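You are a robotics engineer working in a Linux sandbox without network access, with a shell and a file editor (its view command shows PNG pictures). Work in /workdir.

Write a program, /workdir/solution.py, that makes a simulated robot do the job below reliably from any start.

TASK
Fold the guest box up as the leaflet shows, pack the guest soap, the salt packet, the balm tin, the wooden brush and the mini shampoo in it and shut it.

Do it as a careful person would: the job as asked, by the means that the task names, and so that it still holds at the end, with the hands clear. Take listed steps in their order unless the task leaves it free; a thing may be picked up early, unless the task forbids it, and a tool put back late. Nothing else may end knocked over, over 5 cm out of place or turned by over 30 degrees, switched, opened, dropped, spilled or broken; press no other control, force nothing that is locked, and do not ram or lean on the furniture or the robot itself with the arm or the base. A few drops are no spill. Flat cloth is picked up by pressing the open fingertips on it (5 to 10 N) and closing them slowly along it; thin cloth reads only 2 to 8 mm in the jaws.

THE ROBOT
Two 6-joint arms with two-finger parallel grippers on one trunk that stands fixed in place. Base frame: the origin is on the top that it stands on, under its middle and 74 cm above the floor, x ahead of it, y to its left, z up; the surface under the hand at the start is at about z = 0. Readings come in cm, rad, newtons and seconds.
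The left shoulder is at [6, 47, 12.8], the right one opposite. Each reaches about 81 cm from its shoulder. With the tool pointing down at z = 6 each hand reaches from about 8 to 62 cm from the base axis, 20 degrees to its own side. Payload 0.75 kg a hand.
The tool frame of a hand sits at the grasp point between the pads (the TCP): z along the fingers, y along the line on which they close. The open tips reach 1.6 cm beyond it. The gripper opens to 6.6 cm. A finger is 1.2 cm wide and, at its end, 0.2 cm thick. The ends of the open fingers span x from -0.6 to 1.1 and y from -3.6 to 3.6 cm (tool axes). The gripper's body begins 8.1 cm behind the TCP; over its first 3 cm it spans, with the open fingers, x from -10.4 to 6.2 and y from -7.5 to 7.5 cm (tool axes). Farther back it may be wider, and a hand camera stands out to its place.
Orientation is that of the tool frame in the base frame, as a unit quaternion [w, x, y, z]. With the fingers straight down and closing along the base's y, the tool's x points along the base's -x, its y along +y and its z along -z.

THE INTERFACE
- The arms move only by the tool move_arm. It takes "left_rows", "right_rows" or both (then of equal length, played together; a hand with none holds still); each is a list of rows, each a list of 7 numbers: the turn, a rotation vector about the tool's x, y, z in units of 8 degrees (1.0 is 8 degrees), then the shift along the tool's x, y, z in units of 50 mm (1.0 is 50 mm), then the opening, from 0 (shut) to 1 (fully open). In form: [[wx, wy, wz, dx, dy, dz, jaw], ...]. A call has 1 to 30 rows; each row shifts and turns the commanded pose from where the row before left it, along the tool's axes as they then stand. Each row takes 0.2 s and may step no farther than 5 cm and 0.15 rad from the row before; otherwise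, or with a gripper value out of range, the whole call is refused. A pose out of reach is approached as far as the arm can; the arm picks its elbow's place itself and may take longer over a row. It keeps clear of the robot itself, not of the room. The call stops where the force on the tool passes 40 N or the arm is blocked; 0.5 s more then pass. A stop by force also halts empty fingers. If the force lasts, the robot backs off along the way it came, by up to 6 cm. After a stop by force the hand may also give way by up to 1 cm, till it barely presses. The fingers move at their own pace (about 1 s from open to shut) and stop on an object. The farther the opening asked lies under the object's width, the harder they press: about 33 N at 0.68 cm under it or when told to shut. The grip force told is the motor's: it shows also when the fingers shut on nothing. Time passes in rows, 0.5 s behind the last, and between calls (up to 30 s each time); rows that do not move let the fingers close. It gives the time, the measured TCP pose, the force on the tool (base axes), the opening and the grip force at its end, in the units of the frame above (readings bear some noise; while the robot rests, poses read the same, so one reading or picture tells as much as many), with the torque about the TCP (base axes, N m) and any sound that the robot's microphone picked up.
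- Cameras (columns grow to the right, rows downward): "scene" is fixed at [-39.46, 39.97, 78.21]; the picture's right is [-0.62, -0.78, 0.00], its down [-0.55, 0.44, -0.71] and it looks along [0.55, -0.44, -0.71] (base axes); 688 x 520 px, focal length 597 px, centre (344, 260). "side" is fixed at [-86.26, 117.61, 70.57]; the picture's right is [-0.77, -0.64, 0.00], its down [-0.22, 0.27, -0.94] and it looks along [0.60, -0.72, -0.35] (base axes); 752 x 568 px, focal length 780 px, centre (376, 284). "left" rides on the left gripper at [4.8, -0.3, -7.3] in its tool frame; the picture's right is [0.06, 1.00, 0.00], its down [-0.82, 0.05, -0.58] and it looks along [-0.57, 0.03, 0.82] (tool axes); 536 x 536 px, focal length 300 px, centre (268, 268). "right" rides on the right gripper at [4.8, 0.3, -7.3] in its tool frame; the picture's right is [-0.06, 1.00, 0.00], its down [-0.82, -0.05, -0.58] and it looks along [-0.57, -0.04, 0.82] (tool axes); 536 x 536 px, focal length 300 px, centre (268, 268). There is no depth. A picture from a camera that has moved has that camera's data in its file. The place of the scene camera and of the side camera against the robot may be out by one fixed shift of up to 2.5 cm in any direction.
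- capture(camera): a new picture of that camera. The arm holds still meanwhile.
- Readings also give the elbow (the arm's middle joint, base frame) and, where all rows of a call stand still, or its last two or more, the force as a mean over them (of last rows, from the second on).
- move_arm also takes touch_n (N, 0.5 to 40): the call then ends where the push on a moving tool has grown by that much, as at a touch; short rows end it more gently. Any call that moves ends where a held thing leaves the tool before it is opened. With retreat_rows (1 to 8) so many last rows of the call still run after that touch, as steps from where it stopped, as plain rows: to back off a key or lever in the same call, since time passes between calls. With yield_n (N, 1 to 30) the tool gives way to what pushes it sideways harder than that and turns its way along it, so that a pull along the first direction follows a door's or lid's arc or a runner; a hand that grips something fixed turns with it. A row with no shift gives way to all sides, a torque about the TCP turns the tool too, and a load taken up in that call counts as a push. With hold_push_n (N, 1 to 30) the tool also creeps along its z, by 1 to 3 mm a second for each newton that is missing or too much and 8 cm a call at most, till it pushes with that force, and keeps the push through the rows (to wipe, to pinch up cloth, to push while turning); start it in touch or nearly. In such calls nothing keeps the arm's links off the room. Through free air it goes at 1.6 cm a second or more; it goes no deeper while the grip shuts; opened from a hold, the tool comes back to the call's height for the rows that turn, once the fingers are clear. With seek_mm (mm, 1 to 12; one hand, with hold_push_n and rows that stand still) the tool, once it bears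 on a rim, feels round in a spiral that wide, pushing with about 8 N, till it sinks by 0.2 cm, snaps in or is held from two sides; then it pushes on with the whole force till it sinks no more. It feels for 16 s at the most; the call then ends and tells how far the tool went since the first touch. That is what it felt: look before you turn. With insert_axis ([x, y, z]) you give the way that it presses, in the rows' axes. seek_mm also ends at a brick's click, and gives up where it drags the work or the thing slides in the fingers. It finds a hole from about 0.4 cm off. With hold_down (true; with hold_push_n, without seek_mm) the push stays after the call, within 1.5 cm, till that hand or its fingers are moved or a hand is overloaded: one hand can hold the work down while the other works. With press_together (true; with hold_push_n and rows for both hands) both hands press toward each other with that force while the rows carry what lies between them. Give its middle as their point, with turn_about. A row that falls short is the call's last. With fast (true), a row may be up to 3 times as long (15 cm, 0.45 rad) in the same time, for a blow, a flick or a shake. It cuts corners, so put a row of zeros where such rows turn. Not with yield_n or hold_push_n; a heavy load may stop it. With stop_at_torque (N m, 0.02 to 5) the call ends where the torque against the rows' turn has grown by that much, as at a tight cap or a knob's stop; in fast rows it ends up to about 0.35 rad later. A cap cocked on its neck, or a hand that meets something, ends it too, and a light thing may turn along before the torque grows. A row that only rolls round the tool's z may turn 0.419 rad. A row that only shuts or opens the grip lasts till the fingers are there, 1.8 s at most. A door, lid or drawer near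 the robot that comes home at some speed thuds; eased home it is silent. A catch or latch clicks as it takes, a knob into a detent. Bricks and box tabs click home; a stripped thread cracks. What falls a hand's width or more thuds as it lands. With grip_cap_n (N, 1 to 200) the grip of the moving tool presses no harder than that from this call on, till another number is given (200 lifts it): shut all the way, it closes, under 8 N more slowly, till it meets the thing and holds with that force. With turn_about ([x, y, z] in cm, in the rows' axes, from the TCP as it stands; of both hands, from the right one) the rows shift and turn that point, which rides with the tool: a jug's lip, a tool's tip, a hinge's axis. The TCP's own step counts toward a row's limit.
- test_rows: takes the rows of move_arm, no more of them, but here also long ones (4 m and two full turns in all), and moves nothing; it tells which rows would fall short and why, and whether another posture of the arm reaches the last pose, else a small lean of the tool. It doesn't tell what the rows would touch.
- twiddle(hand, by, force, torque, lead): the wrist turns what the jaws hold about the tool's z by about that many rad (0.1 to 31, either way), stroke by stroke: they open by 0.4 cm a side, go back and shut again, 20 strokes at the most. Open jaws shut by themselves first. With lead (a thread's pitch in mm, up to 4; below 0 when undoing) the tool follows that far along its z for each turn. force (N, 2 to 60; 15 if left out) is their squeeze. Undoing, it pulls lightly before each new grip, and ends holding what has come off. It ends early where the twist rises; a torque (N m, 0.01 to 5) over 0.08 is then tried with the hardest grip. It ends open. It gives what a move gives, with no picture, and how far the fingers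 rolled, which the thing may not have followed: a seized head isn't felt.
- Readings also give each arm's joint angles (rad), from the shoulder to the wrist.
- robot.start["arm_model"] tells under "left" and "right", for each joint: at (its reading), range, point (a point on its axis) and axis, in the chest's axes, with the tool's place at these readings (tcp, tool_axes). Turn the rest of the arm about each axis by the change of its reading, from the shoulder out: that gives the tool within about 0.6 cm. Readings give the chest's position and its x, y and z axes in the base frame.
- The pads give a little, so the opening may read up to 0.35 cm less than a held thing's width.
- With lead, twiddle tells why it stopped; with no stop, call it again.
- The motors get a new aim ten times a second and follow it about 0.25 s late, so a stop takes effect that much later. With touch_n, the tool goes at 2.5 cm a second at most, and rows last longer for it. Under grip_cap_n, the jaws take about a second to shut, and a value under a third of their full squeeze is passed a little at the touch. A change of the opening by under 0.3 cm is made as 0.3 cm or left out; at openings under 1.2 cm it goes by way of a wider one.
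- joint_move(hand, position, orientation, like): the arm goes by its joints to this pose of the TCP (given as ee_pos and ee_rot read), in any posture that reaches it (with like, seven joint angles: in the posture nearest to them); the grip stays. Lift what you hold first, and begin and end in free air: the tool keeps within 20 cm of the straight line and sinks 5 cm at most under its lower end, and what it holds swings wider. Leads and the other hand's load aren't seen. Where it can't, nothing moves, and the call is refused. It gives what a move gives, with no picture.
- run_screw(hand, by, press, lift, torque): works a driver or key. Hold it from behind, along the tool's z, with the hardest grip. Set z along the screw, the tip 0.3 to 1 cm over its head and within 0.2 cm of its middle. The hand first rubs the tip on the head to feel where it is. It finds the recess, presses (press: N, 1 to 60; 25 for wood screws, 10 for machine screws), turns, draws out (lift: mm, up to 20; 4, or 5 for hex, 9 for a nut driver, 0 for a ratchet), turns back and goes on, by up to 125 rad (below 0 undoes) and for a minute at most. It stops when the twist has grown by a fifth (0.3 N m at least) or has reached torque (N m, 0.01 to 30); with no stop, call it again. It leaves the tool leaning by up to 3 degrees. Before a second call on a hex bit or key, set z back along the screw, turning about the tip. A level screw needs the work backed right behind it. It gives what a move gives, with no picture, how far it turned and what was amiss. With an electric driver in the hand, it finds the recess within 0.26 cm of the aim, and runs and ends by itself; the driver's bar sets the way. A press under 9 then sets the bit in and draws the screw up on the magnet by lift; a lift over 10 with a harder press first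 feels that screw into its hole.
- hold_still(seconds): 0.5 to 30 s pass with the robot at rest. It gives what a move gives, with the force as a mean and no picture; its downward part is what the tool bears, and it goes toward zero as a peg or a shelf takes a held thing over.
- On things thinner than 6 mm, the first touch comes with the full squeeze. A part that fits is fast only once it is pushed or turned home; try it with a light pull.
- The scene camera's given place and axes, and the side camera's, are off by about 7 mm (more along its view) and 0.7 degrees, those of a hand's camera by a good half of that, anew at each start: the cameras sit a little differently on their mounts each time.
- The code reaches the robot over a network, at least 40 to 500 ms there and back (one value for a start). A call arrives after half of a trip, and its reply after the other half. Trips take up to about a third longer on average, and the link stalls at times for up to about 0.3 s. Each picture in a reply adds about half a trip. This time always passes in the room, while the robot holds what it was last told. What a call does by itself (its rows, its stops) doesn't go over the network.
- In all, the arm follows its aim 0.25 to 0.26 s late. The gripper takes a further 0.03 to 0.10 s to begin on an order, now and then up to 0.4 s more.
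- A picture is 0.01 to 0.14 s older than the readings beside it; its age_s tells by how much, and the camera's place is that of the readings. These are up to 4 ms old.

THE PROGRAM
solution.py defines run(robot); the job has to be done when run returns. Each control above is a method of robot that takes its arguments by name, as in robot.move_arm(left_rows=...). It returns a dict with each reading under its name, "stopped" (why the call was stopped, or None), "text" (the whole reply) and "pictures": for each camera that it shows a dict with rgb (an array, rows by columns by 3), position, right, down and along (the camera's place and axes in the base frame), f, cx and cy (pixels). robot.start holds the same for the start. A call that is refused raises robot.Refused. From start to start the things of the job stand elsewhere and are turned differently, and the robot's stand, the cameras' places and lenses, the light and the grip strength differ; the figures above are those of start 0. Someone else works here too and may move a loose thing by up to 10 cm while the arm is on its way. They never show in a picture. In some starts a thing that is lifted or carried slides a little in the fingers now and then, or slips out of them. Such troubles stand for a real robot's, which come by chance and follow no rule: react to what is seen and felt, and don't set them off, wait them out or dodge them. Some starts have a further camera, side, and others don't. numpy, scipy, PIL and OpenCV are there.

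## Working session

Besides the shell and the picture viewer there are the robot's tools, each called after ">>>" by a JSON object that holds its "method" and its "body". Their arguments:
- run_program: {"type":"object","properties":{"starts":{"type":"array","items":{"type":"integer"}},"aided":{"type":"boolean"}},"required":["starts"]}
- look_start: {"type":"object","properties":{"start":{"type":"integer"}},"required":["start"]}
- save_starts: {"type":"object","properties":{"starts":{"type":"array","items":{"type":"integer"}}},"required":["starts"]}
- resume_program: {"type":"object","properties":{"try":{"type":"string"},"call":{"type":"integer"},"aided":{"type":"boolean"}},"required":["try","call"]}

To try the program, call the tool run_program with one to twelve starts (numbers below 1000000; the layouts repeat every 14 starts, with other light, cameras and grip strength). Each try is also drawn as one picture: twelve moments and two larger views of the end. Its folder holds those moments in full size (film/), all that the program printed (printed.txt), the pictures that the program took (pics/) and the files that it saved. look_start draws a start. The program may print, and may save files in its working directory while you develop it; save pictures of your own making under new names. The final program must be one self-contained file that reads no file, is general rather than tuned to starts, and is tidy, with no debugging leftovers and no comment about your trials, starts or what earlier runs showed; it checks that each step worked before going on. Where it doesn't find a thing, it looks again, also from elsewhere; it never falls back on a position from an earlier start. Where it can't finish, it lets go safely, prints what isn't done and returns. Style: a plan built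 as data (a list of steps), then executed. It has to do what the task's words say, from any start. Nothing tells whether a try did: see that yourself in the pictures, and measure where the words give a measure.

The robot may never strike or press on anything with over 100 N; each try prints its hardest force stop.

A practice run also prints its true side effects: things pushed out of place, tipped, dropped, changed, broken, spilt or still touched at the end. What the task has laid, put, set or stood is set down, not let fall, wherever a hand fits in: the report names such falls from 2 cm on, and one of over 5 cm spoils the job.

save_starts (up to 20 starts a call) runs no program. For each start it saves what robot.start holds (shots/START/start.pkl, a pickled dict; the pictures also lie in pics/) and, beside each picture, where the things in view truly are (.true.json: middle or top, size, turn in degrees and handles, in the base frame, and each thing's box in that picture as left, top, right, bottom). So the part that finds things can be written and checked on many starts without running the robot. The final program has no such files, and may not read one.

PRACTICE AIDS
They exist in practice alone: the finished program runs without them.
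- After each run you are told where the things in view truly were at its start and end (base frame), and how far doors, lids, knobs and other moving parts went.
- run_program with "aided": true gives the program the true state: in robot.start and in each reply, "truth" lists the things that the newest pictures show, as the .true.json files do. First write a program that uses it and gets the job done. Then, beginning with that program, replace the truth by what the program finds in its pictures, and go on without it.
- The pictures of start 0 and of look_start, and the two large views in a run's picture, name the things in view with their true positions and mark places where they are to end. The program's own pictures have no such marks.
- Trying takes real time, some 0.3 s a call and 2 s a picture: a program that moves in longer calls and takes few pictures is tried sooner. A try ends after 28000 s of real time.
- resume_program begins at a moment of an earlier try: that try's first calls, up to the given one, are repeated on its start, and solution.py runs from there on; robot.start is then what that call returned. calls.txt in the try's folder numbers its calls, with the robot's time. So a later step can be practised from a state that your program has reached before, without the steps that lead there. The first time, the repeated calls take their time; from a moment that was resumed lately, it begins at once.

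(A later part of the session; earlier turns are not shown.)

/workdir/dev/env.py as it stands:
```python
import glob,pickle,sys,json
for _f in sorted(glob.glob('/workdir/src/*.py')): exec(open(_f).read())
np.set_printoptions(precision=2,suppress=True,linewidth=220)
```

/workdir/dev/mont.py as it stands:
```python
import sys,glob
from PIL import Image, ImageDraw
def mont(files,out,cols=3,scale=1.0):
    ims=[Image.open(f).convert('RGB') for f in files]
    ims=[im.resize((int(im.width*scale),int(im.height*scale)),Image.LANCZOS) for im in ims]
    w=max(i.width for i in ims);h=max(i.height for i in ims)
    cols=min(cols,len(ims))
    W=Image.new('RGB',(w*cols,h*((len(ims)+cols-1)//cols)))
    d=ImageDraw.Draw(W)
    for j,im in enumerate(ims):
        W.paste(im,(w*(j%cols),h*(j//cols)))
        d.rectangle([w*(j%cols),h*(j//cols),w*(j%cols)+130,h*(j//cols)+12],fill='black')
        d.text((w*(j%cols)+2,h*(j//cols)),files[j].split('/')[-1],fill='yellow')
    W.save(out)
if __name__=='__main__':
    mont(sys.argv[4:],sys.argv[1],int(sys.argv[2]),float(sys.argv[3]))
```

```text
truly, at the start (base frame, cm): guest box middle [8.0, -21.7, 0.2], turned 10.0 degrees; guest soap middle [28.4, -49.2, 1.1], turned 11.0 degrees; guest box inside top [7.9, -21.5, 0.3], turned 10.0 degrees; salt packet middle [53.1, 20.9, 1.1], turned -86.0 degrees; balm tin middle [41.5, -51.1, 1.0], turned -32.0 degrees; wooden brush middle [12.7, 21.6, 1.1], turned 126.0 degrees; mini shampoo middle [32.7, 18.1, 1.1], turned 170.0 degrees; pocket tissue pack middle [54.0, 37.0, 5.3], turned -98.0 degrees; guest box right front ear middle [22.2, -31.0, 0.2], turned to -0.0 degrees (shut 90.0, open 0.0); guest box inner wall middle [11.2, -39.2, 0.2], turned to -0.0 degrees (shut 90.0, open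 0.0); guest box wall top middle [10.7, -36.3, 0.2], turned to -0.0 degrees (shut 90.0, open 0.0); guest box front wall middle [10.1, -33.3, 0.2], turned to -0.0 degrees (shut 90.0, open 0.0); guest box right side middle [20.1, -19.4, 0.2], turned to 0.0 degrees (shut 90.0, open 0.0); guest box leaflet middle [40.3, -11.9, 13.3], turned -87.0 degrees; bath salts jar middle [55.0, -54.0, 5.5], turned -90.0 degrees; guest box left front ear middle [-2.0, -35.5, 0.2], turned to -0.0 degrees (shut 90.0, open 0.0)
truly, at the end (base frame, cm): guest box middle [36.3, -14.4, 0.2], turned 89.0 degrees; guest soap middle [39.0, -18.2, 1.4], turned 88.0 degrees; salt packet middle [40.0, -10.5, 1.4], turned -91.0 degrees; balm tin middle [32.5, -19.8, 1.3], turned 116.0 degrees; wooden brush middle [30.3, -13.4, 1.4], turned 82.0 degrees; mini shampoo middle [34.3, -10.8, 1.4], turned 89.0 degrees; guest box lid flap middle [38.1, -14.4, 17.6], turned to 82.8 degrees (shut 90.0, open 0.0); guest box lid middle [30.9, -14.3, 12.0], turned to 56.1 degrees (shut 90.0, open 0.0); guest box left lid wing middle [32.6, -23.6, 11.0], turned to 89.5 degrees (shut 90.0, open 0.0); guest box right lid wing middle [32.9, -5.1, 11.0], turned to 89.4 degrees (shut 90.0, open 0.0); guest box wall top middle [45.1, -14.6, 5.5], turned to 83.6 degrees (shut 90.0, open 0.0); guest box inner wall middle [44.7, -14.6, 2.9], turned to 95.6 degrees (shut 90.0, open 0.0); guest box left side middle [36.1, -24.0, 2.8], turned to 91.4 degrees (shut 90.0, open 0.0); guest box front wall middle [45.4, -14.6, 2.8], turned to 89.5 degrees (shut 90.0, open 0.0); guest box back wall middle [26.3, -14.2, 2.7], turned to 72.2 degrees (shut 90.0, open 0.0); guest box right side middle [36.4, -4.8, 2.8], turned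 to 91.3 degrees (shut 90.0, open 0.0)
truly, parts that move: guest box right front ear turns from 90 (shut) to 0 (open) degrees: -0 at the start, -32.4 to 151.4 on the way, 89.6 at the end; guest box inner wall turns from 90 (shut) to 0 (open) degrees: -0 at the start, -0 to 110.8 on the way, 95.6 at the end; guest box wall top turns from 90 (shut) to 0 (open) degrees: -0 at the start, -0 to 98.4 on the way, 83.6 at the end; guest box front wall turns from 90 (shut) to 0 (open) degrees: -0 at the start, -0 to 90.8 on the way, 89.5 at the end; guest box right side turns from 90 (shut) to 0 (open) degrees: 0 at the start, 0 to 149.6 on the way, 91.3 at the end; guest box left front ear turns from 90 (shut) to 0 (open) degrees: -0 at the start, -32 to 150.6 on the way, 89.6 at the end; guest box left side turns from 90 (shut) to 0 (open) degrees: 0 at the start, 0 to 149.3 on the way, 91.4 at the end; guest box back wall turns from 90 (shut) to 0 (open) degrees: -0 at the start, -2.6 to 90.5 on the way, 72.2 at the end
shut the lid: the right arm was stopped
shut the lid: the right arm was stopped
shut the lid: the right arm was stopped
shut the lid: the right arm was stopped
shut the lid: the right arm was stopped
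shut the lid: the right arm was stopped
shut the lid: the right arm was stopped
Not done: shut the lid; press the front wall home and draw back

start 75: the program ran to its end; ended at 1317 s after 422 calls; force stops 0; side effects: none; picture: runs/127_start75/film.png
truly, at the start (base frame, cm): guest box middle [6.8, -19.9, 0.2], turned 14.0 degrees; guest soap middle [27.7, -55.0, 1.1], turned 61.0 degrees; guest box inside top [6.7, -19.7, 0.3], turned 14.0 degrees; salt packet middle [14.6, 19.5, 1.1], turned -40.0 degrees; balm tin middle [19.8, -44.6, 1.0], turned 18.0 degrees; wooden brush middle [37.0, 6.2, 1.1], turned 43.0 degrees; mini shampoo middle [31.3, 27.0, 1.1], turned -160.0 degrees; pocket tissue pack middle [54.0, 37.0, 5.3], turned -98.0 degrees; guest box leaflet middle [48.5, -20.8, 13.3], turned -88.0 degrees; guest box right front ear middle [21.6, -28.3, 0.2], turned to -0.0 degrees (shut 90.0, open 0.0); guest box inner wall middle [11.1, -37.1, 0.2], turned to -0.0 degrees (shut 90.0, open 0.0); guest box wall top middle [10.4, -34.3, 0.2], turned to -0.0 degrees (shut 90.0, open 0.0); guest box front wall middle [9.7, -31.4, 0.2], turned to -0.0 degrees (shut 90.0, open 0.0); guest box right side middle [18.7, -16.9, 0.2], turned to 0.0 degrees (shut 90.0, open 0.0); bath salts jar middle [55.0, -54.0, 5.5], turned -90.0 degrees; bubble bath bottle middle [56.0, -64.0, 11.5], turned -104.0 degrees
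truly, at the end (base frame, cm): guest box middle [15.1, -18.7, 0.2], turned 89.0 degrees; guest soap middle [18.1, -22.5, 1.4], turned 89.0 degrees; guest box inside top [15.0, -18.7, 0.3], turned 89.0 degrees; salt packet middle [18.9, -14.7, 1.4], turned -91.0 degrees; balm tin middle [11.7, -24.3, 1.3], turned 87.0 degrees; wooden brush middle [9.0, -17.2, 1.4], turned 91.0 degrees; mini shampoo middle [13.6, -15.5, 1.4], turned 89.0 degrees; guest box left lid wing middle [14.6, -27.7, 3.1], turned to 93.4 degrees (shut 90.0, open 0.0); guest box lid middle [14.4, -18.7, 5.2], turned to 93.7 degrees (shut 90.0, open 0.0); guest box left side middle [15.0, -28.3, 2.8], turned to 89.5 degrees (shut 90.0, open 0.0); guest box wall top middle [24.0, -18.8, 5.5], turned to 90.6 degrees (shut 90.0, open 0.0); guest box left front ear middle [23.9, -25.6, 2.8], turned to 89.6 degrees (shut 90.0, open 0.0); guest box left back ear middle [6.2, -25.2, 2.8], turned to 89.5 degrees (shut 90.0, open 0.0); guest box lid flap middle [23.2, -18.8, 2.8], turned to 86.1 degrees (shut 90.0, open 0.0); guest box inner wall middle [23.6, -18.8, 2.8], turned to 88.6 degrees (shut 90.0, open 0.0); guest box front wall middle [24.3, -18.8, 2.8], turned to 89.5 degrees (shut 90.0, open 0.0)
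truly, parts that move: guest box right front ear turns from 90 (shut) to 0 (open) degrees: -0 at the start, -40.9 to 150.4 on the way, 89.6 at the end; guest box inner wall turns from 90 (shut) to 0 (open) degrees: -0 at the start, -0.1 to 111.4 on the way, 88.6 at the end; guest box wall top turns from 90 (shut) to 0 (open) degrees: -0 at the start, -0.1 to 97.9 on the way, 90.6 at the end; guest box front wall turns from 90 (shut) to 0 (open) degrees: -0 at the start, -0 to 90.6 on the way, 89.5 at the end; guest box right side turns from 90 (shut) to 0 (open) degrees: 0 at the start, 0 to 151.9 on the way, 89.9 at the end; guest box left front ear turns from 90 (shut) to 0 (open) degrees: -0 at the start, -27.7 to 150.1 on the way, 89.6 at the end; guest box left side turns from 90 (shut) to 0 (open) degrees: 0 at the start, 0 to 148 on the way, 89.5 at the end; guest box back wall turns from 90 (shut) to 0 (open) degrees: -0 at the start, -2.4 to 90.5 on the way, 87.7 at the end

start 76: the program ran to its end; ended at 1174 s after 417 calls; force stops 0; side effects: none; picture: runs/127_start76/film.png
truly, at the start (base frame, cm): guest box middle [7.6, -16.8, 0.2], turned -6.0 degrees; guest soap middle [40.8, -51.9, 1.1], turned -1.0 degrees; guest box inside top [7.6, -16.7, 0.3], turned -6.0 degrees; salt packet middle [30.5, 15.5, 1.1], turned -49.0 degrees; balm tin middle [24.2, -42.0, 1.0], turned 105.0 degrees; wooden brush middle [28.4, 35.1, 1.1], turned 58.0 degrees; mini shampoo middle [17.0, 32.0, 1.1], turned -127.0 degrees; guest box leaflet middle [45.9, -4.0, 13.3], turned -89.0 degrees; guest box right lid wing middle [21.3, 5.3, 0.2], turned to 0.0 degrees (shut 90.0, open 0.0); guest box right back ear middle [21.1, -6.4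, 0.2], turned to 0.0 degrees (shut 90.0, open 0.0); guest box right side middle [19.9, -18.1, 0.2], turned to 0.0 degrees (shut 90.0, open 0.0); guest box lid middle [10.0, 6.2, 0.2], turned to 0.0 degrees (shut 90.0, open 0.0); guest box right front ear middle [18.6, -29.8, 0.2], turned to -0.0 degrees (shut 90.0, open 0.0); guest box back wall middle [8.9, -5.1, 0.2], turned to -0.0 degrees (shut 90.0, open 0.0); guest box lid flap middle [11.2, 17.0, 0.2], turned to 0.0 degrees (shut 90.0, open 0.0); guest box front wall middle [6.4, -28.6, 0.2], turned to -0.0 degrees (shut 90.0, open 0.0)
truly, at the end (base frame, cm): guest box middle [15.8, -18.4, 0.2], turned 90.0 degrees; guest soap middle [19.1, -22.6, 1.4], turned 90.0 degrees; guest box inside top [15.6, -18.4, 0.3], turned 90.0 degrees; salt packet middle [19.6, -14.5, 1.4], turned -90.0 degrees; balm tin middle [12.6, -24.3, 1.3], turned 179.0 degrees; wooden brush middle [9.4, -17.7, 1.4], turned -87.0 degrees; mini shampoo middle [14.2, -15.2, 1.4], turned 91.0 degrees; guest box left lid wing middle [15.4, -27.4, 3.3], turned to 95.0 degrees (shut 90.0, open 0.0); guest box lid middle [15.1, -18.4, 5.4], turned to 92.6 degrees (shut 90.0, open 0.0); guest box left side middle [15.8, -28.1, 2.8], turned to 89.3 degrees (shut 90.0, open 0.0); guest box wall top middle [24.6, -18.5, 5.5], turned to 88.2 degrees (shut 90.0, open 0.0); guest box left front ear middle [24.6, -25.2, 2.8], turned to 89.6 degrees (shut 90.0, open 0.0); guest box left back ear middle [6.9, -25.1, 2.8], turned to 89.6 degrees (shut 90.0, open 0.0); guest box lid flap middle [23.8, -18.5, 3.2], turned to 87.1 degrees (shut 90.0, open 0.0); guest box inner wall middle [24.3, -18.5, 2.9], turned to 91.0 degrees (shut 90.0, open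 0.0); guest box front wall middle [25.0, -18.5, 2.8], turned to 89.5 degrees (shut 90.0, open 0.0)
truly, parts that move: guest box right lid wing turns from 90 (shut) to 0 (open) degrees: 0 at the start, 0 to 162.9 on the way, 95 at the end; guest box right back ear turns from 90 (shut) to 0 (open) degrees: 0 at the start, -43.8 to 153.3 on the way, 89.8 at the end; guest box right side turns from 90 (shut) to 0 (open) degrees: 0 at the start, 0 to 152.5 on the way, 89.3 at the end; guest box lid turns from 90 (shut) to 0 (open) degrees: 0 at the start, -2.7 to 92.7 on the way, 92.6 at the end; guest box right front ear turns from 90 (shut) to 0 (open) degrees: -0 at the start, -43.5 to 150.5 on the way, 89.6 at the end; guest box back wall turns from 90 (shut) to 0 (open) degrees: -0 at the start, -2.6 to 90.5 on the way, 87.7 at the end; guest box lid flap turns from 90 (shut) to 0 (open) degrees: 0 at the start, -0.1 to 132.3 on the way, 87.1 at the end; guest box front wall turns from 90 (shut) to 0 (open) degrees: -0 at the start, -0 to 90.7 on the way, 89.5 at the end

start 77: the program ran to its end; ended at 1466 s after 533 calls; force stops 0; side effects: none; picture: runs/127_start77/film.png
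truly, at the start (base frame, cm): guest box middle [7.2, -19.6, 0.2], turned 5.0 degrees; guest soap middle [43.3, -38.6, 1.1], turned 79.0 degrees; guest box inside top [7.2, -19.4, 0.3], turned 5.0 degrees; salt packet middle [24.2, 30.7, 1.1], turned 14.0 degrees; balm tin middle [28.7, -36.0, 1.0], turned 167.0 degrees; wooden brush middle [1.7, 25.2, 1.1], turned -95.0 degrees; mini shampoo middle [15.8, 29.6, 1.1], turned 83.0 degrees; guest box leaflet middle [46.2, -1.3, 13.3], turned -82.0 degrees; guest box right back ear middle [18.4, -6.8, 0.2], turned to 0.0 degrees (shut 90.0, open 0.0); guest box right lid wing middle [16.3, 4.8, 0.2], turned to 0.0 degrees (shut 90.0, open 0.0); guest box right side middle [19.5, -18.5, 0.2], turned to 0.0 degrees (shut 90.0, open 0.0); guest box back wall middle [6.1, -7.8, 0.2], turned to -0.0 degrees (shut 90.0, open 0.0); guest box lid middle [5.1, 3.4, 0.2], turned to 0.0 degrees (shut 90.0, open 0.0); guest box right front ear middle [20.5, -30.2, 0.2], turned to -0.0 degrees (shut 90.0, open 0.0); guest box lid flap middle [4.1, 14.2, 0.2], turned to 0.0 degrees (shut 90.0, open 0.0); guest box wall top middle [8.6, -34.4, 0.2], turned to -0.0 degrees (shut 90.0, open 0.0)
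truly, at the end (base frame, cm): guest box middle [16.1, -18.9, 0.2], turned 90.0 degrees; guest soap middle [19.2, -22.6, 1.4], turned 90.0 degrees; guest box inside top [15.9, -18.9, 0.3], turned 90.0 degrees; salt packet middle [19.9, -14.9, 1.4], turned -89.0 degrees; balm tin middle [12.8, -24.4, 1.3], turned -127.0 degrees; wooden brush middle [9.8, -17.9, 1.4], turned -87.0 degrees; mini shampoo middle [14.4, -15.3, 1.4], turned 90.0 degrees; guest box left lid wing middle [15.6, -28.0, 3.2], turned to 94.5 degrees (shut 90.0, open 0.0); guest box left side middle [16.0, -28.6, 2.8], turned to 89.5 degrees (shut 90.0, open 0.0); guest box lid middle [15.3, -18.9, 5.3], turned to 93.6 degrees (shut 90.0, open 0.0); guest box wall top middle [24.9, -19.0, 5.5], turned to 89.5 degrees (shut 90.0, open 0.0); guest box left front ear middle [24.8, -25.7, 2.8], turned to 89.6 degrees (shut 90.0, open 0.0); guest box left back ear middle [7.2, -25.6, 2.8], turned to 89.5 degrees (shut 90.0, open 0.0); guest box lid flap middle [24.1, -19.0, 2.8], turned to 86.2 degrees (shut 90.0, open 0.0); guest box inner wall middle [24.5, -19.0, 2.9], turned to 89.8 degrees (shut 90.0, open 0.0); guest box front wall middle [25.2, -19.0, 2.8], turned to 89.5 degrees (shut 90.0, open 0.0)
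truly, parts that move: guest box right back ear turns from 90 (shut) to 0 (open) degrees: 0 at the start, -27.9 to 154.1 on the way, 89.5 at the end; guest box right lid wing turns from 90 (shut) to 0 (open) degrees: 0 at the start, 0 to 162.3 on the way, 93 at the end; guest box right side turns from 90 (shut) to 0 (open) degrees: 0 at the start, 0 to 148.3 on the way, 89.5 at the end; guest box back wall turns from 90 (shut) to 0 (open) degrees: -0 at the start, -2.3 to 90.5 on the way, 87.7 at the end; guest box lid turns from 90 (shut) to 0 (open) degrees: 0 at the start, -1.8 to 93.7 on the way, 93.6 at the end; guest box right front ear turns from 90 (shut) to 0 (open) degrees: -0 at the start, -27.8 to 150.8 on the way, 89.6 at the end; guest box lid flap turns from 90 (shut) to 0 (open) degrees: 0 at the start, 0 to 135.2 on the way, 86.2 at the end; guest box wall top turns from 90 (shut) to 0 (open) degrees: -0 at the start, -0.6 to 98 on the way, 89.5 at the end
roll the front wall over the ears and lock it: the right hand missed the card
roll the front wall over the ears and lock it: the right hand missed the card
roll the front wall over the ears and lock it: the right hand missed the card
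roll the front wall over the ears and lock it: the right hand missed the card

start 78: the program ran to its end; ended at 1216 s after 420 calls; force stops 1, the hardest at 40 N; side effects: none; picture: runs/127_start78/film.png
truly, at the start (base frame, cm): guest box middle [11.7, -19.9, 0.2], turned 18.0 degrees; guest soap middle [25.7, -52.0, 1.1], turned 41.0 degrees; guest box inside top [11.6, -19.8, 0.3], turned 18.0 degrees; salt packet middle [42.1, 23.6, 1.1], turned -76.0 degrees; balm tin middle [38.0, -42.8, 1.0], turned 179.0 degrees; wooden brush middle [33.6, 18.9, 1.1], turned 145.0 degrees; mini shampoo middle [8.3, 25.2, 1.1], turned -71.0 degrees; pocket tissue pack middle [54.0, 37.0, 5.3], turned -98.0 degrees; guest box right front ear middle [27.0, -27.3, 0.2], turned to -0.0 degrees (shut 90.0, open 0.0); guest box inner wall middle [17.2, -36.8, 0.2], turned to -0.0 degrees (shut 90.0, open 0.0); guest box wall top middle [16.3, -34.0, 0.2], turned to -0.0 degrees (shut 90.0, open 0.0); guest box front wall middle [15.4, -31.2, 0.2], turned to -0.0 degrees (shut 90.0, open 0.0); bath salts jar middle [55.0, -54.0, 5.5], turned -90.0 degrees; guest box right side middle [23.4, -16.1, 0.2], turned to 0.0 degrees (shut 90.0, open 0.0); guest box leaflet middle [48.9, -8.4, 13.3], turned -86.0 degrees; colour catcher box middle [56.0, 83.0, 7.5], turned -100.0 degrees
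truly, at the end (base frame, cm): guest box middle [16.0, -18.5, 0.2], turned 90.0 degrees; guest soap middle [19.2, -22.7, 1.4], turned 89.0 degrees; guest box inside top [15.8, -18.5, 0.3], turned 90.0 degrees; salt packet middle [19.9, -14.4, 1.4], turned -88.0 degrees; balm tin middle [13.0, -24.3, 1.3], turned -58.0 degrees; wooden brush middle [9.9, -17.5, 1.4], turned 89.0 degrees; mini shampoo middle [14.6, -16.4, 1.4], turned -89.0 degrees; guest box left lid wing middle [15.6, -27.6, 3.4], turned to 93.4 degrees (shut 90.0, open 0.0); guest box lid middle [15.3, -18.5, 5.5], turned to 92.3 degrees (shut 90.0, open 0.0); guest box left side middle [16.0, -28.2, 2.8], turned to 89.3 degrees (shut 90.0, open 0.0); guest box wall top middle [24.9, -18.5, 5.5], turned to 87.2 degrees (shut 90.0, open 0.0); guest box left front ear middle [24.8, -25.3, 2.8], turned to 89.6 degrees (shut 90.0, open 0.0); guest box lid flap middle [24.0, -18.5, 3.3], turned to 87.4 degrees (shut 90.0, open 0.0); guest box left back ear middle [7.1, -25.2, 2.8], turned to 89.5 degrees (shut 90.0, open 0.0); guest box inner wall middle [24.5, -18.5, 2.9], turned to 92.0 degrees (shut 90.0, open 0.0); guest box front wall middle [25.2, -18.5, 2.8], turned to 89.5 degrees (shut 90.0, open 0.0)
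truly, parts that move: guest box right front ear turns from 90 (shut) to 0 (open) degrees: -0 at the start, -39.7 to 150.5 on the way, 89.6 at the end; guest box inner wall turns from 90 (shut) to 0 (open) degrees: -0 at the start, -0 to 110.8 on the way, 92 at the end; guest box wall top turns from 90 (shut) to 0 (open) degrees: -0 at the start, -0 to 98.1 on the way, 87.2 at the end; guest box front wall turns from 90 (shut) to 0 (open) degrees: -0 at the start, -0 to 90.5 on the way, 89.5 at the end; guest box right side turns from 90 (shut) to 0 (open) degrees: 0 at the start, 0 to 151.4 on the way, 89.9 at the end; guest box left front ear turns from 90 (shut) to 0 (open) degrees: -0 at the start, -25.8 to 150.4 on the way, 89.6 at the end; guest box left side turns from 90 (shut) to 0 (open) degrees: 0 at the start, 0 to 147.3 on the way, 89.3 at the end; guest box back wall turns from 90 (shut) to 0 (open) degrees: -0 at the start, -1.8 to 90.5 on the way, 87.6 at the end

start 79: the program ran to its end; ended at 1270 s after 449 calls; force stops 1, the hardest at 40 N; side effects: none; picture: runs/127_start79/film.png
truly, at the start (base frame, cm): guest box middle [8.6, -19.5, 0.2], turned 7.0 degrees; guest soap middle [45.6, -41.8, 1.1], turned 110.0 degrees; guest box inside top [8.5, -19.3, 0.3], turned 7.0 degrees; salt packet middle [35.2, 17.0, 1.1], turned -168.0 degrees; balm tin middle [28.5, -47.0, 1.0], turned 154.0 degrees; wooden brush middle [3.5, 31.1, 1.1], turned 7.0 degrees; mini shampoo middle [25.3, 15.0, 1.1], turned 79.0 degrees; pocket tissue pack middle [54.0, 37.0, 5.3], turned -98.0 degrees; guest box right front ear middle [22.2, -29.7, 0.2], turned to -0.0 degrees (shut 90.0, open 0.0); guest box inner wall middle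 [10.7, -37.1, 0.2], turned to -0.0 degrees (shut 90.0, open 0.0); guest box wall top middle [10.3, -34.2, 0.2], turned to -0.0 degrees (shut 90.0, open 0.0); guest box front wall middle [10.0, -31.2, 0.2], turned to -0.0 degrees (shut 90.0, open 0.0); guest box right side middle [20.8, -18.0, 0.2], turned to 0.0 degrees (shut 90.0, open 0.0); guest box leaflet middle [43.6, -11.8, 13.3], turned -84.0 degrees; bath salts jar middle [55.0, -54.0, 5.5], turned -90.0 degrees; guest box left front ear middle [-2.2, -32.6, 0.2], turned to -0.0 degrees (shut 90.0, open 0.0)
truly, at the end (base frame, cm): guest box middle [15.1, -18.5, 0.2], turned 90.0 degrees; guest soap middle [18.1, -22.5, 1.4], turned -90.0 degrees; guest box inside top [14.9, -18.5, 0.3], turned 90.0 degrees; salt packet middle [18.9, -14.6, 1.4], turned 90.0 degrees; balm tin middle [11.9, -24.1, 1.3], turned -116.0 degrees; wooden brush middle [8.9, -17.9, 1.4], turned -88.0 degrees; mini shampoo middle [13.5, -15.0, 1.4], turned 91.0 degrees; guest box left lid wing middle [14.6, -27.5, 3.3], turned to 95.6 degrees (shut 90.0, open 0.0); guest box lid middle [14.4, -18.5, 5.4], turned to 92.8 degrees (shut 90.0, open 0.0); guest box left side middle [15.0, -28.2, 2.8], turned to 89.5 degrees (shut 90.0, open 0.0); guest box wall top middle [23.9, -18.6, 5.5], turned to 89.6 degrees (shut 90.0, open 0.0); guest box left front ear middle [23.9, -25.3, 2.8], turned to 89.6 degrees (shut 90.0, open 0.0); guest box lid flap middle [23.1, -18.6, 3.1], turned to 87.0 degrees (shut 90.0, open 0.0); guest box left back ear middle [6.2, -25.2, 2.8], turned to 89.5 degrees (shut 90.0, open 0.0); guest box inner wall middle [23.5, -18.6, 2.9], turned to 89.6 degrees (shut 90.0, open 0.0); guest box front wall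 middle [24.3, -18.6, 2.8], turned to 89.5 degrees (shut 90.0, open 0.0)
truly, parts that move: guest box right front ear turns from 90 (shut) to 0 (open) degrees: -0 at the start, -27.8 to 151.8 on the way, 89.6 at the end; guest box inner wall turns from 90 (shut) to 0 (open) degrees: -0 at the start, -0 to 110.4 on the way, 89.6 at the end; guest box wall top turns from 90 (shut) to 0 (open) degrees: -0 at the start, -0 to 98.2 on the way, 89.6 at the end; guest box front wall turns from 90 (shut) to 0 (open) degrees: -0 at the start, -0 to 90.5 on the way, 89.5 at the end; guest box right side turns from 90 (shut) to 0 (open) degrees: 0 at the start, 0 to 148.2 on the way, 91.4 at the end; guest box left front ear turns from 90 (shut) to 0 (open) degrees: -0 at the start, -27.6 to 150.4 on the way, 89.6 at the end; guest box right back ear turns from 90 (shut) to 0 (open) degrees: 0 at the start, -27.8 to 153.8 on the way, 90 at the end; guest box lid flap turns from 90 (shut) to 0 (open) degrees: 0 at the start, -0.1 to 133.1 on the way, 87 at the end
```

```bash
cd /workdir && ls runs/127_start68 runs/127_start68/film | head -40; grep -n -i "stop" runs/127_start68/calls.txt | head -20; grep -n -i "stop" runs/127_start74/calls.txt | head; grep -n -i "stop" runs/127_start79/calls.txt runs/127_start78/calls.txt runs/127_start72/calls.txt| head; sed -n 1,3p runs/127_start68/calls.txt
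```

```text
runs/127_start68:
calls.txt
film
film.png
pics
printed.txt
solution.py

runs/127_start68/film:
00_0s.png
01_72s.png
02_167s.png
03_355s.png
04_527s.png
05_674s.png
06_830s.png
07_1082s.png
08_1268s.png
09_1369s.png
10_1431s.png
11_1471s.png
1 1.6 s joint_move
2 4.7 s move_arm
3 5.5 s joint_move
```

View /workdir/runs/127_start68/film.png

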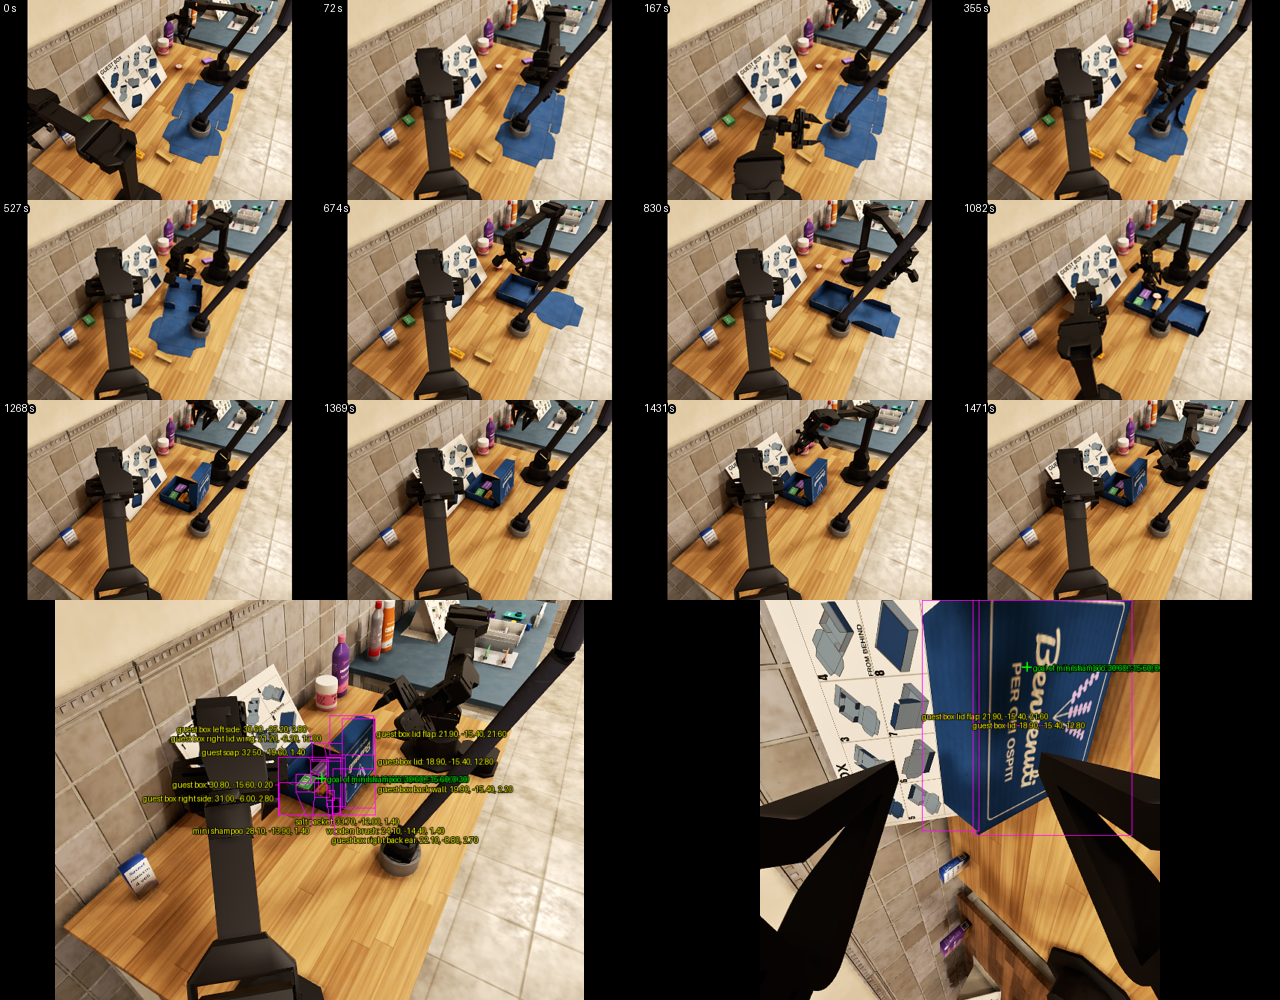

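```bash
cd /workdir && for r in 68 74 79 69; do echo == $r; awk '{printf "%s:%s:%s ", $1,$2,substr($4,1,4)} END{print ""}' <(tail -n +360 runs/127_start$r/calls.txt | head -95); done; ls runs/127_start68/pics | tail -60 | grep png | tr '\n' ' '; ls runs/127_start74/film; cat runs/127_start68/pics/$(ls runs/127_start68/pics | grep json | tail -1)
```

```text
== 68
360:1014.0:capt 361:1014.7:test 362:1016.4:move 363:1017.4:move 364:1017.6:capt 365:1021.8:move 366:1023.3:move 367:1026.6:move 368:1027.8:move 369:1029.7:move 370:1031.7:move 371:1034.2:move 372:1034.3:capt 373:1040.8:move 374:1041.0:capt 375:1044.2:move 376:1044.3:test 377:1050.2:move 378:1051.3:move 379:1051.4:capt 380:1055.8:move 381:1057.2:move 382:1061.1:move 383:1062.4:move 384:1064.4:move 385:1066.7:move 386:1072.0:move 387:1075.7:move 388:1075.9:capt 389:1082.2:move 390:1082.3:capt 391:1086.1:move 392:1086.3:test 393:1089.2:move 394:1090.2:move 395:1090.3:capt 396:1094.6:move 397:1096.1:move 398:1100.2:move 399:1101.4:move 400:1103.5:move 401:1105.5:move 402:1110.5:move 403:1114.2:move 404:1114.3:capt 405:1119.2:move 406:1122.0:move 407:1127.1:move 408:1129.8:move 409:1129.9:capt 410:1130.2:capt 411:1136.8:move 412:1142.0:move 413:1144.6:move 414:1151.4:move 415:1152.4:move 416:1154.1:move 417:1158.7:hold 418:1161.5:move 419:1164.0:move 420:1170.9:move 421:1172.1:move 422:1173.3:move 423:1174.6:move 424:1175.8:move 425:1177.1:move 426:1178.3:move 427:1179.6:move 428:1182.0:move 429:1182.9:move 430:1184.1:move 431:1185.1:move 432:1185.9:move 433:1188.0:move 434:1188.8:join 435:1189.7:move 436:1191.9:move 437:1192.8:join 438:1196.5:move 439:1199.0:move 440:1199.1:capt 441:1204.6:move 442:1204.7:capt 443:1204.9:capt 444:1212.5:move 445:1218.1:move 446:1220.8:move 447:1223.4:move 448:1225.1:move 449:1229.7:hold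 450:1232.4:move 451:1234.8:move 452:1241.7:move 453:1242.9:move 454:1244.2:move 
== 74
360:1137.3:move 361:1137.7:capt 362:1141.8:move 363:1142.2:test 364:1147.8:move 365:1149.2:move 366:1149.5:capt 367:1154.1:move 368:1155.8:move 369:1160.6:move 370:1162.3:move 371:1164.5:move 372:1166.8:move 373:1172.0:move 374:1176.5:move 375:1176.9:capt 376:1182.5:move 377:1185.7:move 378:1191.1:move 379:1194.2:move 380:1194.6:capt 381:1195.2:capt 382:1202.3:move 383:1207.8:move 384:1210.7:move 385:1217.7:move 386:1219.0:move 387:1220.9:move 388:1225.8:hold 389:1229.0:move 390:1231.8:move 391:1239.0:move 392:1240.5:move 393:1242.1:move 394:1243.6:move 395:1245.1:move 396:1246.7:move 397:1248.2:move 398:1249.7:move 399:1252.4:move 400:1253.6:move 401:1255.2:move 402:1256.6:move 403:1257.7:move 404:1260.0:move 405:1261.1:join 406:1262.3:move 407:1264.8:move 408:1266.0:join 409:1269.9:move 410:1272.7:move 411:1273.1:capt 412:1279.0:move 413:1279.4:capt 414:1280.0:capt 415:1287.9:move 416:1293.7:move 417:1296.7:move 418:1299.6:move 419:1301.5:move 420:1306.6:hold 421:1309.7:move 422:1311.9:move 423:1313.1:move 424:1314.7:move 425:1315.8:join 426:1317.0:move 427:1319.6:move 428:1320.7:join 429:1324.9:move 430:1327.9:move 431:1328.3:capt 432:1334.2:move 433:1334.7:capt 434:1335.3:capt 435:1343.5:move 436:1349.2:move 437:1352.3:move 438:1355.2:move 439:1357.0:move 440:1358.1:move 441:1359.7:move 442:1360.8:join 443:1361.8:move 444:1364.6:move 445:1365.8:join 446:1370.8:move 447:1373.7:move 448:1374.1:capt 449:1380.6:move 450:1381.0:capt 451:1381.6:capt 452:1390.3:move 453:1395.8:move 454:1398.8:move 
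== 79
360:1053.0:capt 361:1059.6:move 362:1059.8:capt 363:1063.3:move 364:1063.6:test 365:1063.8:test 366:1064.0:test 367:1064.2:test 368:1067.2:move 369:1068.3:move 370:1068.5:capt 371:1074.0:move 372:1074.2:capt 373:1074.8:test 374:1075.0:test 375:1075.2:test 376:1075.5:test 377:1080.3:move 378:1081.4:move 379:1081.6:capt 380:1085.9:move 381:1087.2:move 382:1092.7:move 383:1094.0:move 384:1095.9:move 385:1098.5:move 386:1103.6:move 387:1107.4:move 388:1107.6:capt 389:1113.9:move 390:1118.7:move 391:1118.9:capt 392:1119.6:test 393:1125.4:move 394:1126.5:move 395:1126.7:capt 396:1131.0:move 397:1132.5:move 398:1135.7:move 399:1137.1:move 400:1139.0:move 401:1142.1:move 402:1147.0:move 403:1150.8:move 404:1151.0:capt 405:1155.9:move 406:1158.7:move 407:1163.8:move 408:1166.8:move 409:1167.0:capt 410:1167.4:capt 411:1174.1:move 412:1179.3:move 413:1182.1:move 414:1188.8:move 415:1190.0:move 416:1191.7:move 417:1196.4:hold 418:1200.0:move 419:1202.5:move 420:1209.5:move 421:1210.8:move 422:1212.2:move 423:1213.5:move 424:1214.8:move 425:1216.2:move 426:1217.5:move 427:1218.8:move 428:1221.4:move 429:1222.3:move 430:1223.6:move 431:1225.0:move 432:1226.4:move 433:1235.1:hold 434:1236.6:move 435:1241.0:move 436:1243.6:move 437:1243.8:capt 438:1244.2:capt 439:1250.0:move 440:1251.4:move 441:1252.5:move 442:1253.6:move 443:1254.8:move 444:1255.9:move 445:1257.0:move 446:1258.1:move 447:1264.8:hold 448:1266.2:move 449:1269.5:move 
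== 69
360:1000.7:move 361:1000.8:capt 362:1000.9:capt 363:1007.0:move 364:1012.1:move 365:1014.9:move 366:1021.5:move 367:1022.4:move 368:1024.0:move 369:1028.5:hold 370:1031.3:move 371:1033.6:move 372:1040.4:move 373:1041.6:move 374:1042.7:move 375:1043.9:move 376:1045.0:move 377:1046.2:move 378:1047.3:move 379:1048.5:move 380:1050.8:move 381:1051.6:move 382:1052.8:move 383:1053.9:move 384:1055.1:move 385:1063.6:hold 386:1065.0:move 387:1069.0:move 388:1071.4:move 389:1071.4:capt 390:1071.5:capt 391:1077.1:move 392:1078.2:move 393:1079.2:move 394:1080.2:move 395:1081.1:move 396:1082.0:move 397:1083.0:move 398:1084.0:move 399:1084.9:move 400:1091.4:hold 401:1092.6:move 402:1096.0:move 
395_right.png 397_right.png 401_right.png 410_right.png 412_left.png 417_left.png 426_right.png 429_left.png 434_left.png 443_right.png 448_right.png 449_scene.png 480_scene.png 482_right.png 483_scene.png 510_scene.png 512_right.png 513_scene.png 530_scene.png 532_right.png 533_scene.png 550_scene.png 552_right.png 553_scene.png 570_scene.png 572_right.png 573_scene.png 582_scene.png 584_right.png 585_scene.png 00_0s.png
01_80s.png
02_221s.png
03_376s.png
04_555s.png
05_680s.png
06_917s.png
07_1195s.png
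08_1328s.png
09_1382s.png
10_1500s.png
11_1600s.png
{"position": [-13.37, 63.74, 82.42], "right": [-0.8736, -0.4867, 0.0], "down": [-0.3439, 0.6172, -0.7076], "along": [0.3444, -0.6182, -0.7066], "f": 525.9, "cx": 344.0, "cy": 260.0, "age_s": 0.016}
```

```bash
cd /workdir && ls runs/127_start74/pics | grep png | tail -26 | tr '\n' ' '; P=runs/127_start68/pics; Q=runs/127_start74/pics; f=($(ls $Q | grep png | tail -20)); python3 dev/mont.py tmp/m.png 3 0.9 $P/448_right.png $P/480_scene.png $P/482_right.png $Q/${f[0]} $Q/${f[2]} $Q/${f[3]}
```

```text
384_left.png 389_left.png 399_right.png 401_left.png 406_left.png 416_right.png 421_right.png 422_scene.png 453_scene.png 455_right.png 456_scene.png 473_scene.png 475_right.png 476_scene.png 490_scene.png 492_right.png 493_scene.png 510_scene.png 512_right.png 513_scene.png 530_scene.png 532_right.png 533_scene.png 550_scene.png 552_right.png 553_scene.png 
```

View /workdir/tmp/m.png

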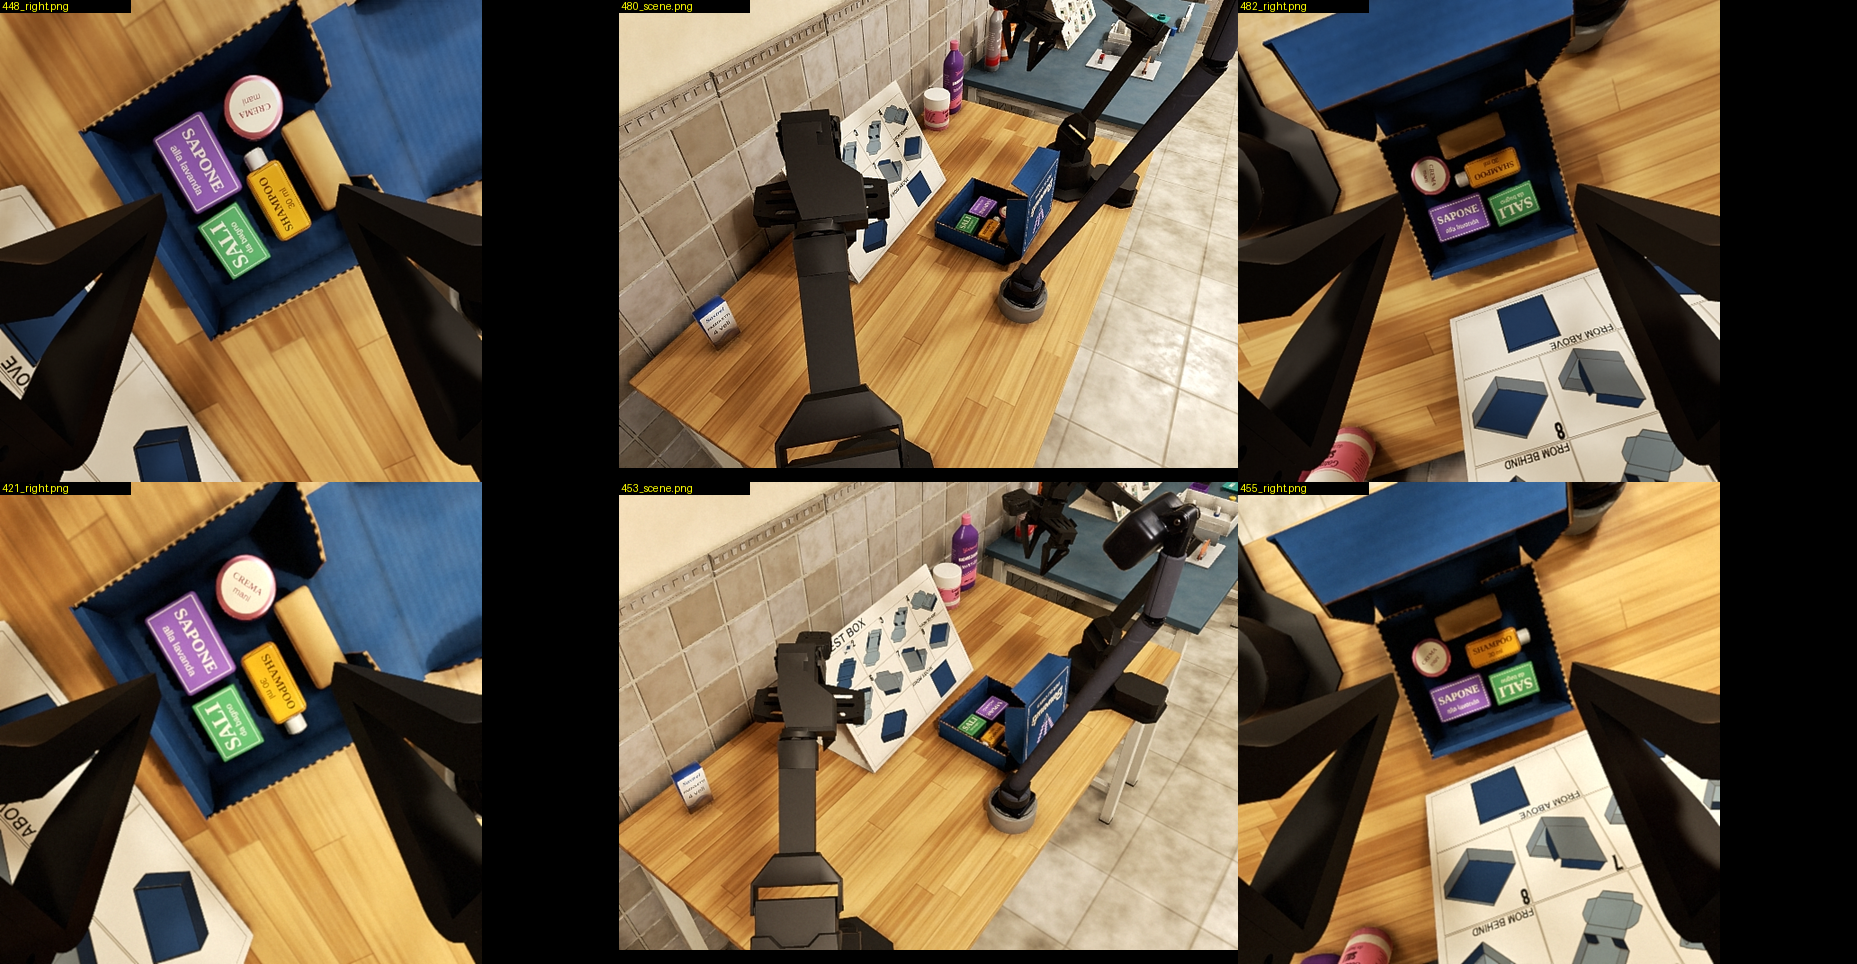

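```bash
cd /workdir && for d in runs/126_*; do echo $d $(grep -E "^(7|8|14|19|23|26|27|28) " $d/log.txt | sed -E 's/^([0-9]+) .*\| [-0-9. ]+/\1:/' | sed -E 's/ ?(RBE|LBE|RFE|LFE|FW|WT|IW)=[-0-9]+//g' | tr '\n' ' '); done; for d in runs/114_* runs/111_*; do echo $d $(grep -E "^(7|8|23|26|27|35|36|37) " $d/log.txt | sed -E 's/^([0-9]+) .*\| [-0-9. ]+/\1:/' | sed -E 's/ ?(RBE|LBE|RFE|LFE|FW|WT|IW)=[-0-9]+//g' | tr '\n' ' '); done; cat dev/off.py
```

```text
runs/126_start54 7: RS=89 8: LS=89 14: 19: 23:RW=91 26:LW=92 27:LF=76 28:
runs/126_start55 7: RS=89 8: LS=87 14: 19: LS=89 23:RW=90 26:LW=95 27:LF=79
runs/126_start57 7: RS=88 8: LS=88 14: 19: 23:RW=94 26:LW=92 27:LF=79 28:
runs/126_start58 7: RS=89 8: LS=87 14: 19: LS=89 23:RW=95 26:LW=93 27:LF=75 28:
runs/126_start59 7: RS=89 8: LS=87 14: 19: 23:RW=91 26:LW=94 27:LF=78 28:
runs/126_start60 7: RS=89 8: LS=87 14: 19: LS=89 23:RW=92 26:LW=94 27:LF=77
runs/126_start61 7:LS=78 RS=88 8: LS=88 14: 19: LS=89 23:RW=92 26:LW=97 27:LF=79 28:
runs/126_start63 7: RS=88 8: LS=88 14: 19: LS=89 23:RW=92 26:LW=91 27:LF=76
runs/126_start65 7: RS=88 8: LS=89 14: 19: 23:RW=95 26:LW=92 27:LF=79
runs/126_start66 7: RS=88 8: LS=87 14: 19: 23:RW=94 26:LW=93 27:LF=76 28:
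runs/126_start67 7: RS=89 8: LS=88 14: 19: LS=89 23:RW=94 26:LW=94 27:LF=78 28:
runs/114_start30 7: RS=88 8: LS=87 23:RW=93 26:LW=93 27:LF=79 35: L=64 LF=82 36:L=83 LF=101 37:BW=88 L=93 LF=86
runs/114_start33 7: RS=88 8: LS=88 23:RW=92 26:LW=93 27:LF=80 35:L=64 36:L=84 LF=94 37:BW=88 L=94 LF=86
runs/114_start35 7: RS=88 8: LS=88 23:RW=94 26:LW=92 27:LF=76 35:L=64 LF=78 36:L=84 LF=93 37:L=93 LF=87
runs/114_start37 7: RS=86 8: LS=87 23:RW=94 26:LW=93 27:LF=79 35:L=65 36:L=84 LF=94 37:BW=88 L=93 LF=87
runs/114_start40 7: RS=86 8: LS=88 23:RW=91 26:LW=94 27:LF=79 35: L=63 LF=81 36:L=82 LF=104 37:BW=88 L=91 LF=88
runs/114_start41 7: RS=86 8: LS=89 23:RW=93 26:LW=93 27:LF=79 35:L=65 36:L=84 LF=95 37:BW=88 L=91 LF=89
runs/114_start42 7: RS=86 8: LS=87 23:RW=90 26:LW=90 27:LF=79 35:L=64 36:L=80 LF=111
runs/114_start43 7: RS=87 8: LS=87 23:RW=93 26:LW=96 27:LF=76 35: L=65 LF=78 36:L=83 LF=95 37:BW=90 L=92 LF=88
runs/114_start46 7: RS=88 8: LS=86 23:RW=91 26:LW=94 27:LF=78 35:L=65 36:L=81 LF=116
runs/114_start50 7: RS=88 8: LS=87 23:RW=94 26:LW=93 27:LF=80 35:L=64 36:L=85 LF=93 37:BW=88 L=93 LF=87
runs/114_start52 7: RS=88 8: LS=88 23:RW=89 26:LW=96 27:LF=80 35: L=64 RW=88 36:L=83 LF=94 37:BW=88 L=93 LF=87
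runs/114_start53 7: RS=85 8: LS=88
runs/111_start28 7: RS=88 8: LS=87 23:RW=92 26:LW=93 27:LF=78 35: L=93 LF=87
runs/111_start32 7: RS=89 8: LS=87 23:RW=97 26:LW=94 27:LF=79 35: L=94 LF=86
runs/111_start34 7: RS=88 8: LS=87 23:RW=94 26:LW=96 27:LF=75 35:BW=88 L=93 LF=87
runs/111_start36 7: RS=88 8: LS=87 23:RW=91 26:LW=90 27:LF=79 35:L=92 LF=87
runs/111_start38 7: RS=86 8: LS=87 23:RW=93 26:LW=92 27:LF=79 35:BW=88 L=93 LF=87
runs/111_start39 7: RS=88 8: LS=87 23:RW=94 26:LW=94 27:LF=80 35:BW=88 L=94 LF=86
exec(open('/workdir/dev/env.py').read())
import os; os.chdir('/workdir/tmp'); exec(open('/workdir/dev/dbg.py').read()); os.chdir('/workdir')
log=print=builtins.print
Arms.move=_move
class Dummy:
    def __init__(s): s.start=pickle.load(open('/workdir/shots/0/start.pkl','rb')); s.T={}; s.n=0
def offline(run,step):
    """A job whose moves are only planned."""
    job=Job(Dummy()); Arms.anchor=lambda s,h,aim=None:None; Arms.rest=lambda s,t:None
    d=pickle.loads(pickle.load(open(f'/workdir/runs/{run}/states.pkl','rb'))[step]); restore(job,d); job.arms.robot.T=d['T']
    for A in job.arms.arm.values(): A.q=A.wanted
    def move(s,ways,pace=3.0,**k):
        for h,w in ways.items():
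            A=s[h]; tr=A.track(w,pace); c=[s.clearance(h,q) for q,_,_ in tr]
            for st in tr: A.aims_to(*st)
            A.q=A.wanted; A.gap=max(A.jaw,0.2); Q=np.array([q for q,_,_ in tr])
            if min(c)<0.5 or SHOW: print('  ',h,len(tr),'to',A.goal.p,'clear %.1f'%min(c),'joint margin %.2f'%min((Q-JOINT_LOW).min(),(JOINT_HIGH-Q).min()))
        return True
    Arms.move=move
    return job
SHOW=1
def load_view(run,n):
    m=pickle.load(open(f'/workdir/runs/{run}/meta.pkl','rb'))[n]
    rgb=cv2.imread(f"/workdir/runs/{run}/c{n:03d}_{m['name']}.png")[...,::-1].copy(); R=m['R']
    v=View(m['name'],dict(rgb=rgb,f=m['f'],cx=m['c'][0],cy=m['c'][1],position=m['p'],right=R[:,0],down=R[:,1],along=R[:,2])); v.meta=m; v.q=m['q']; return v
```

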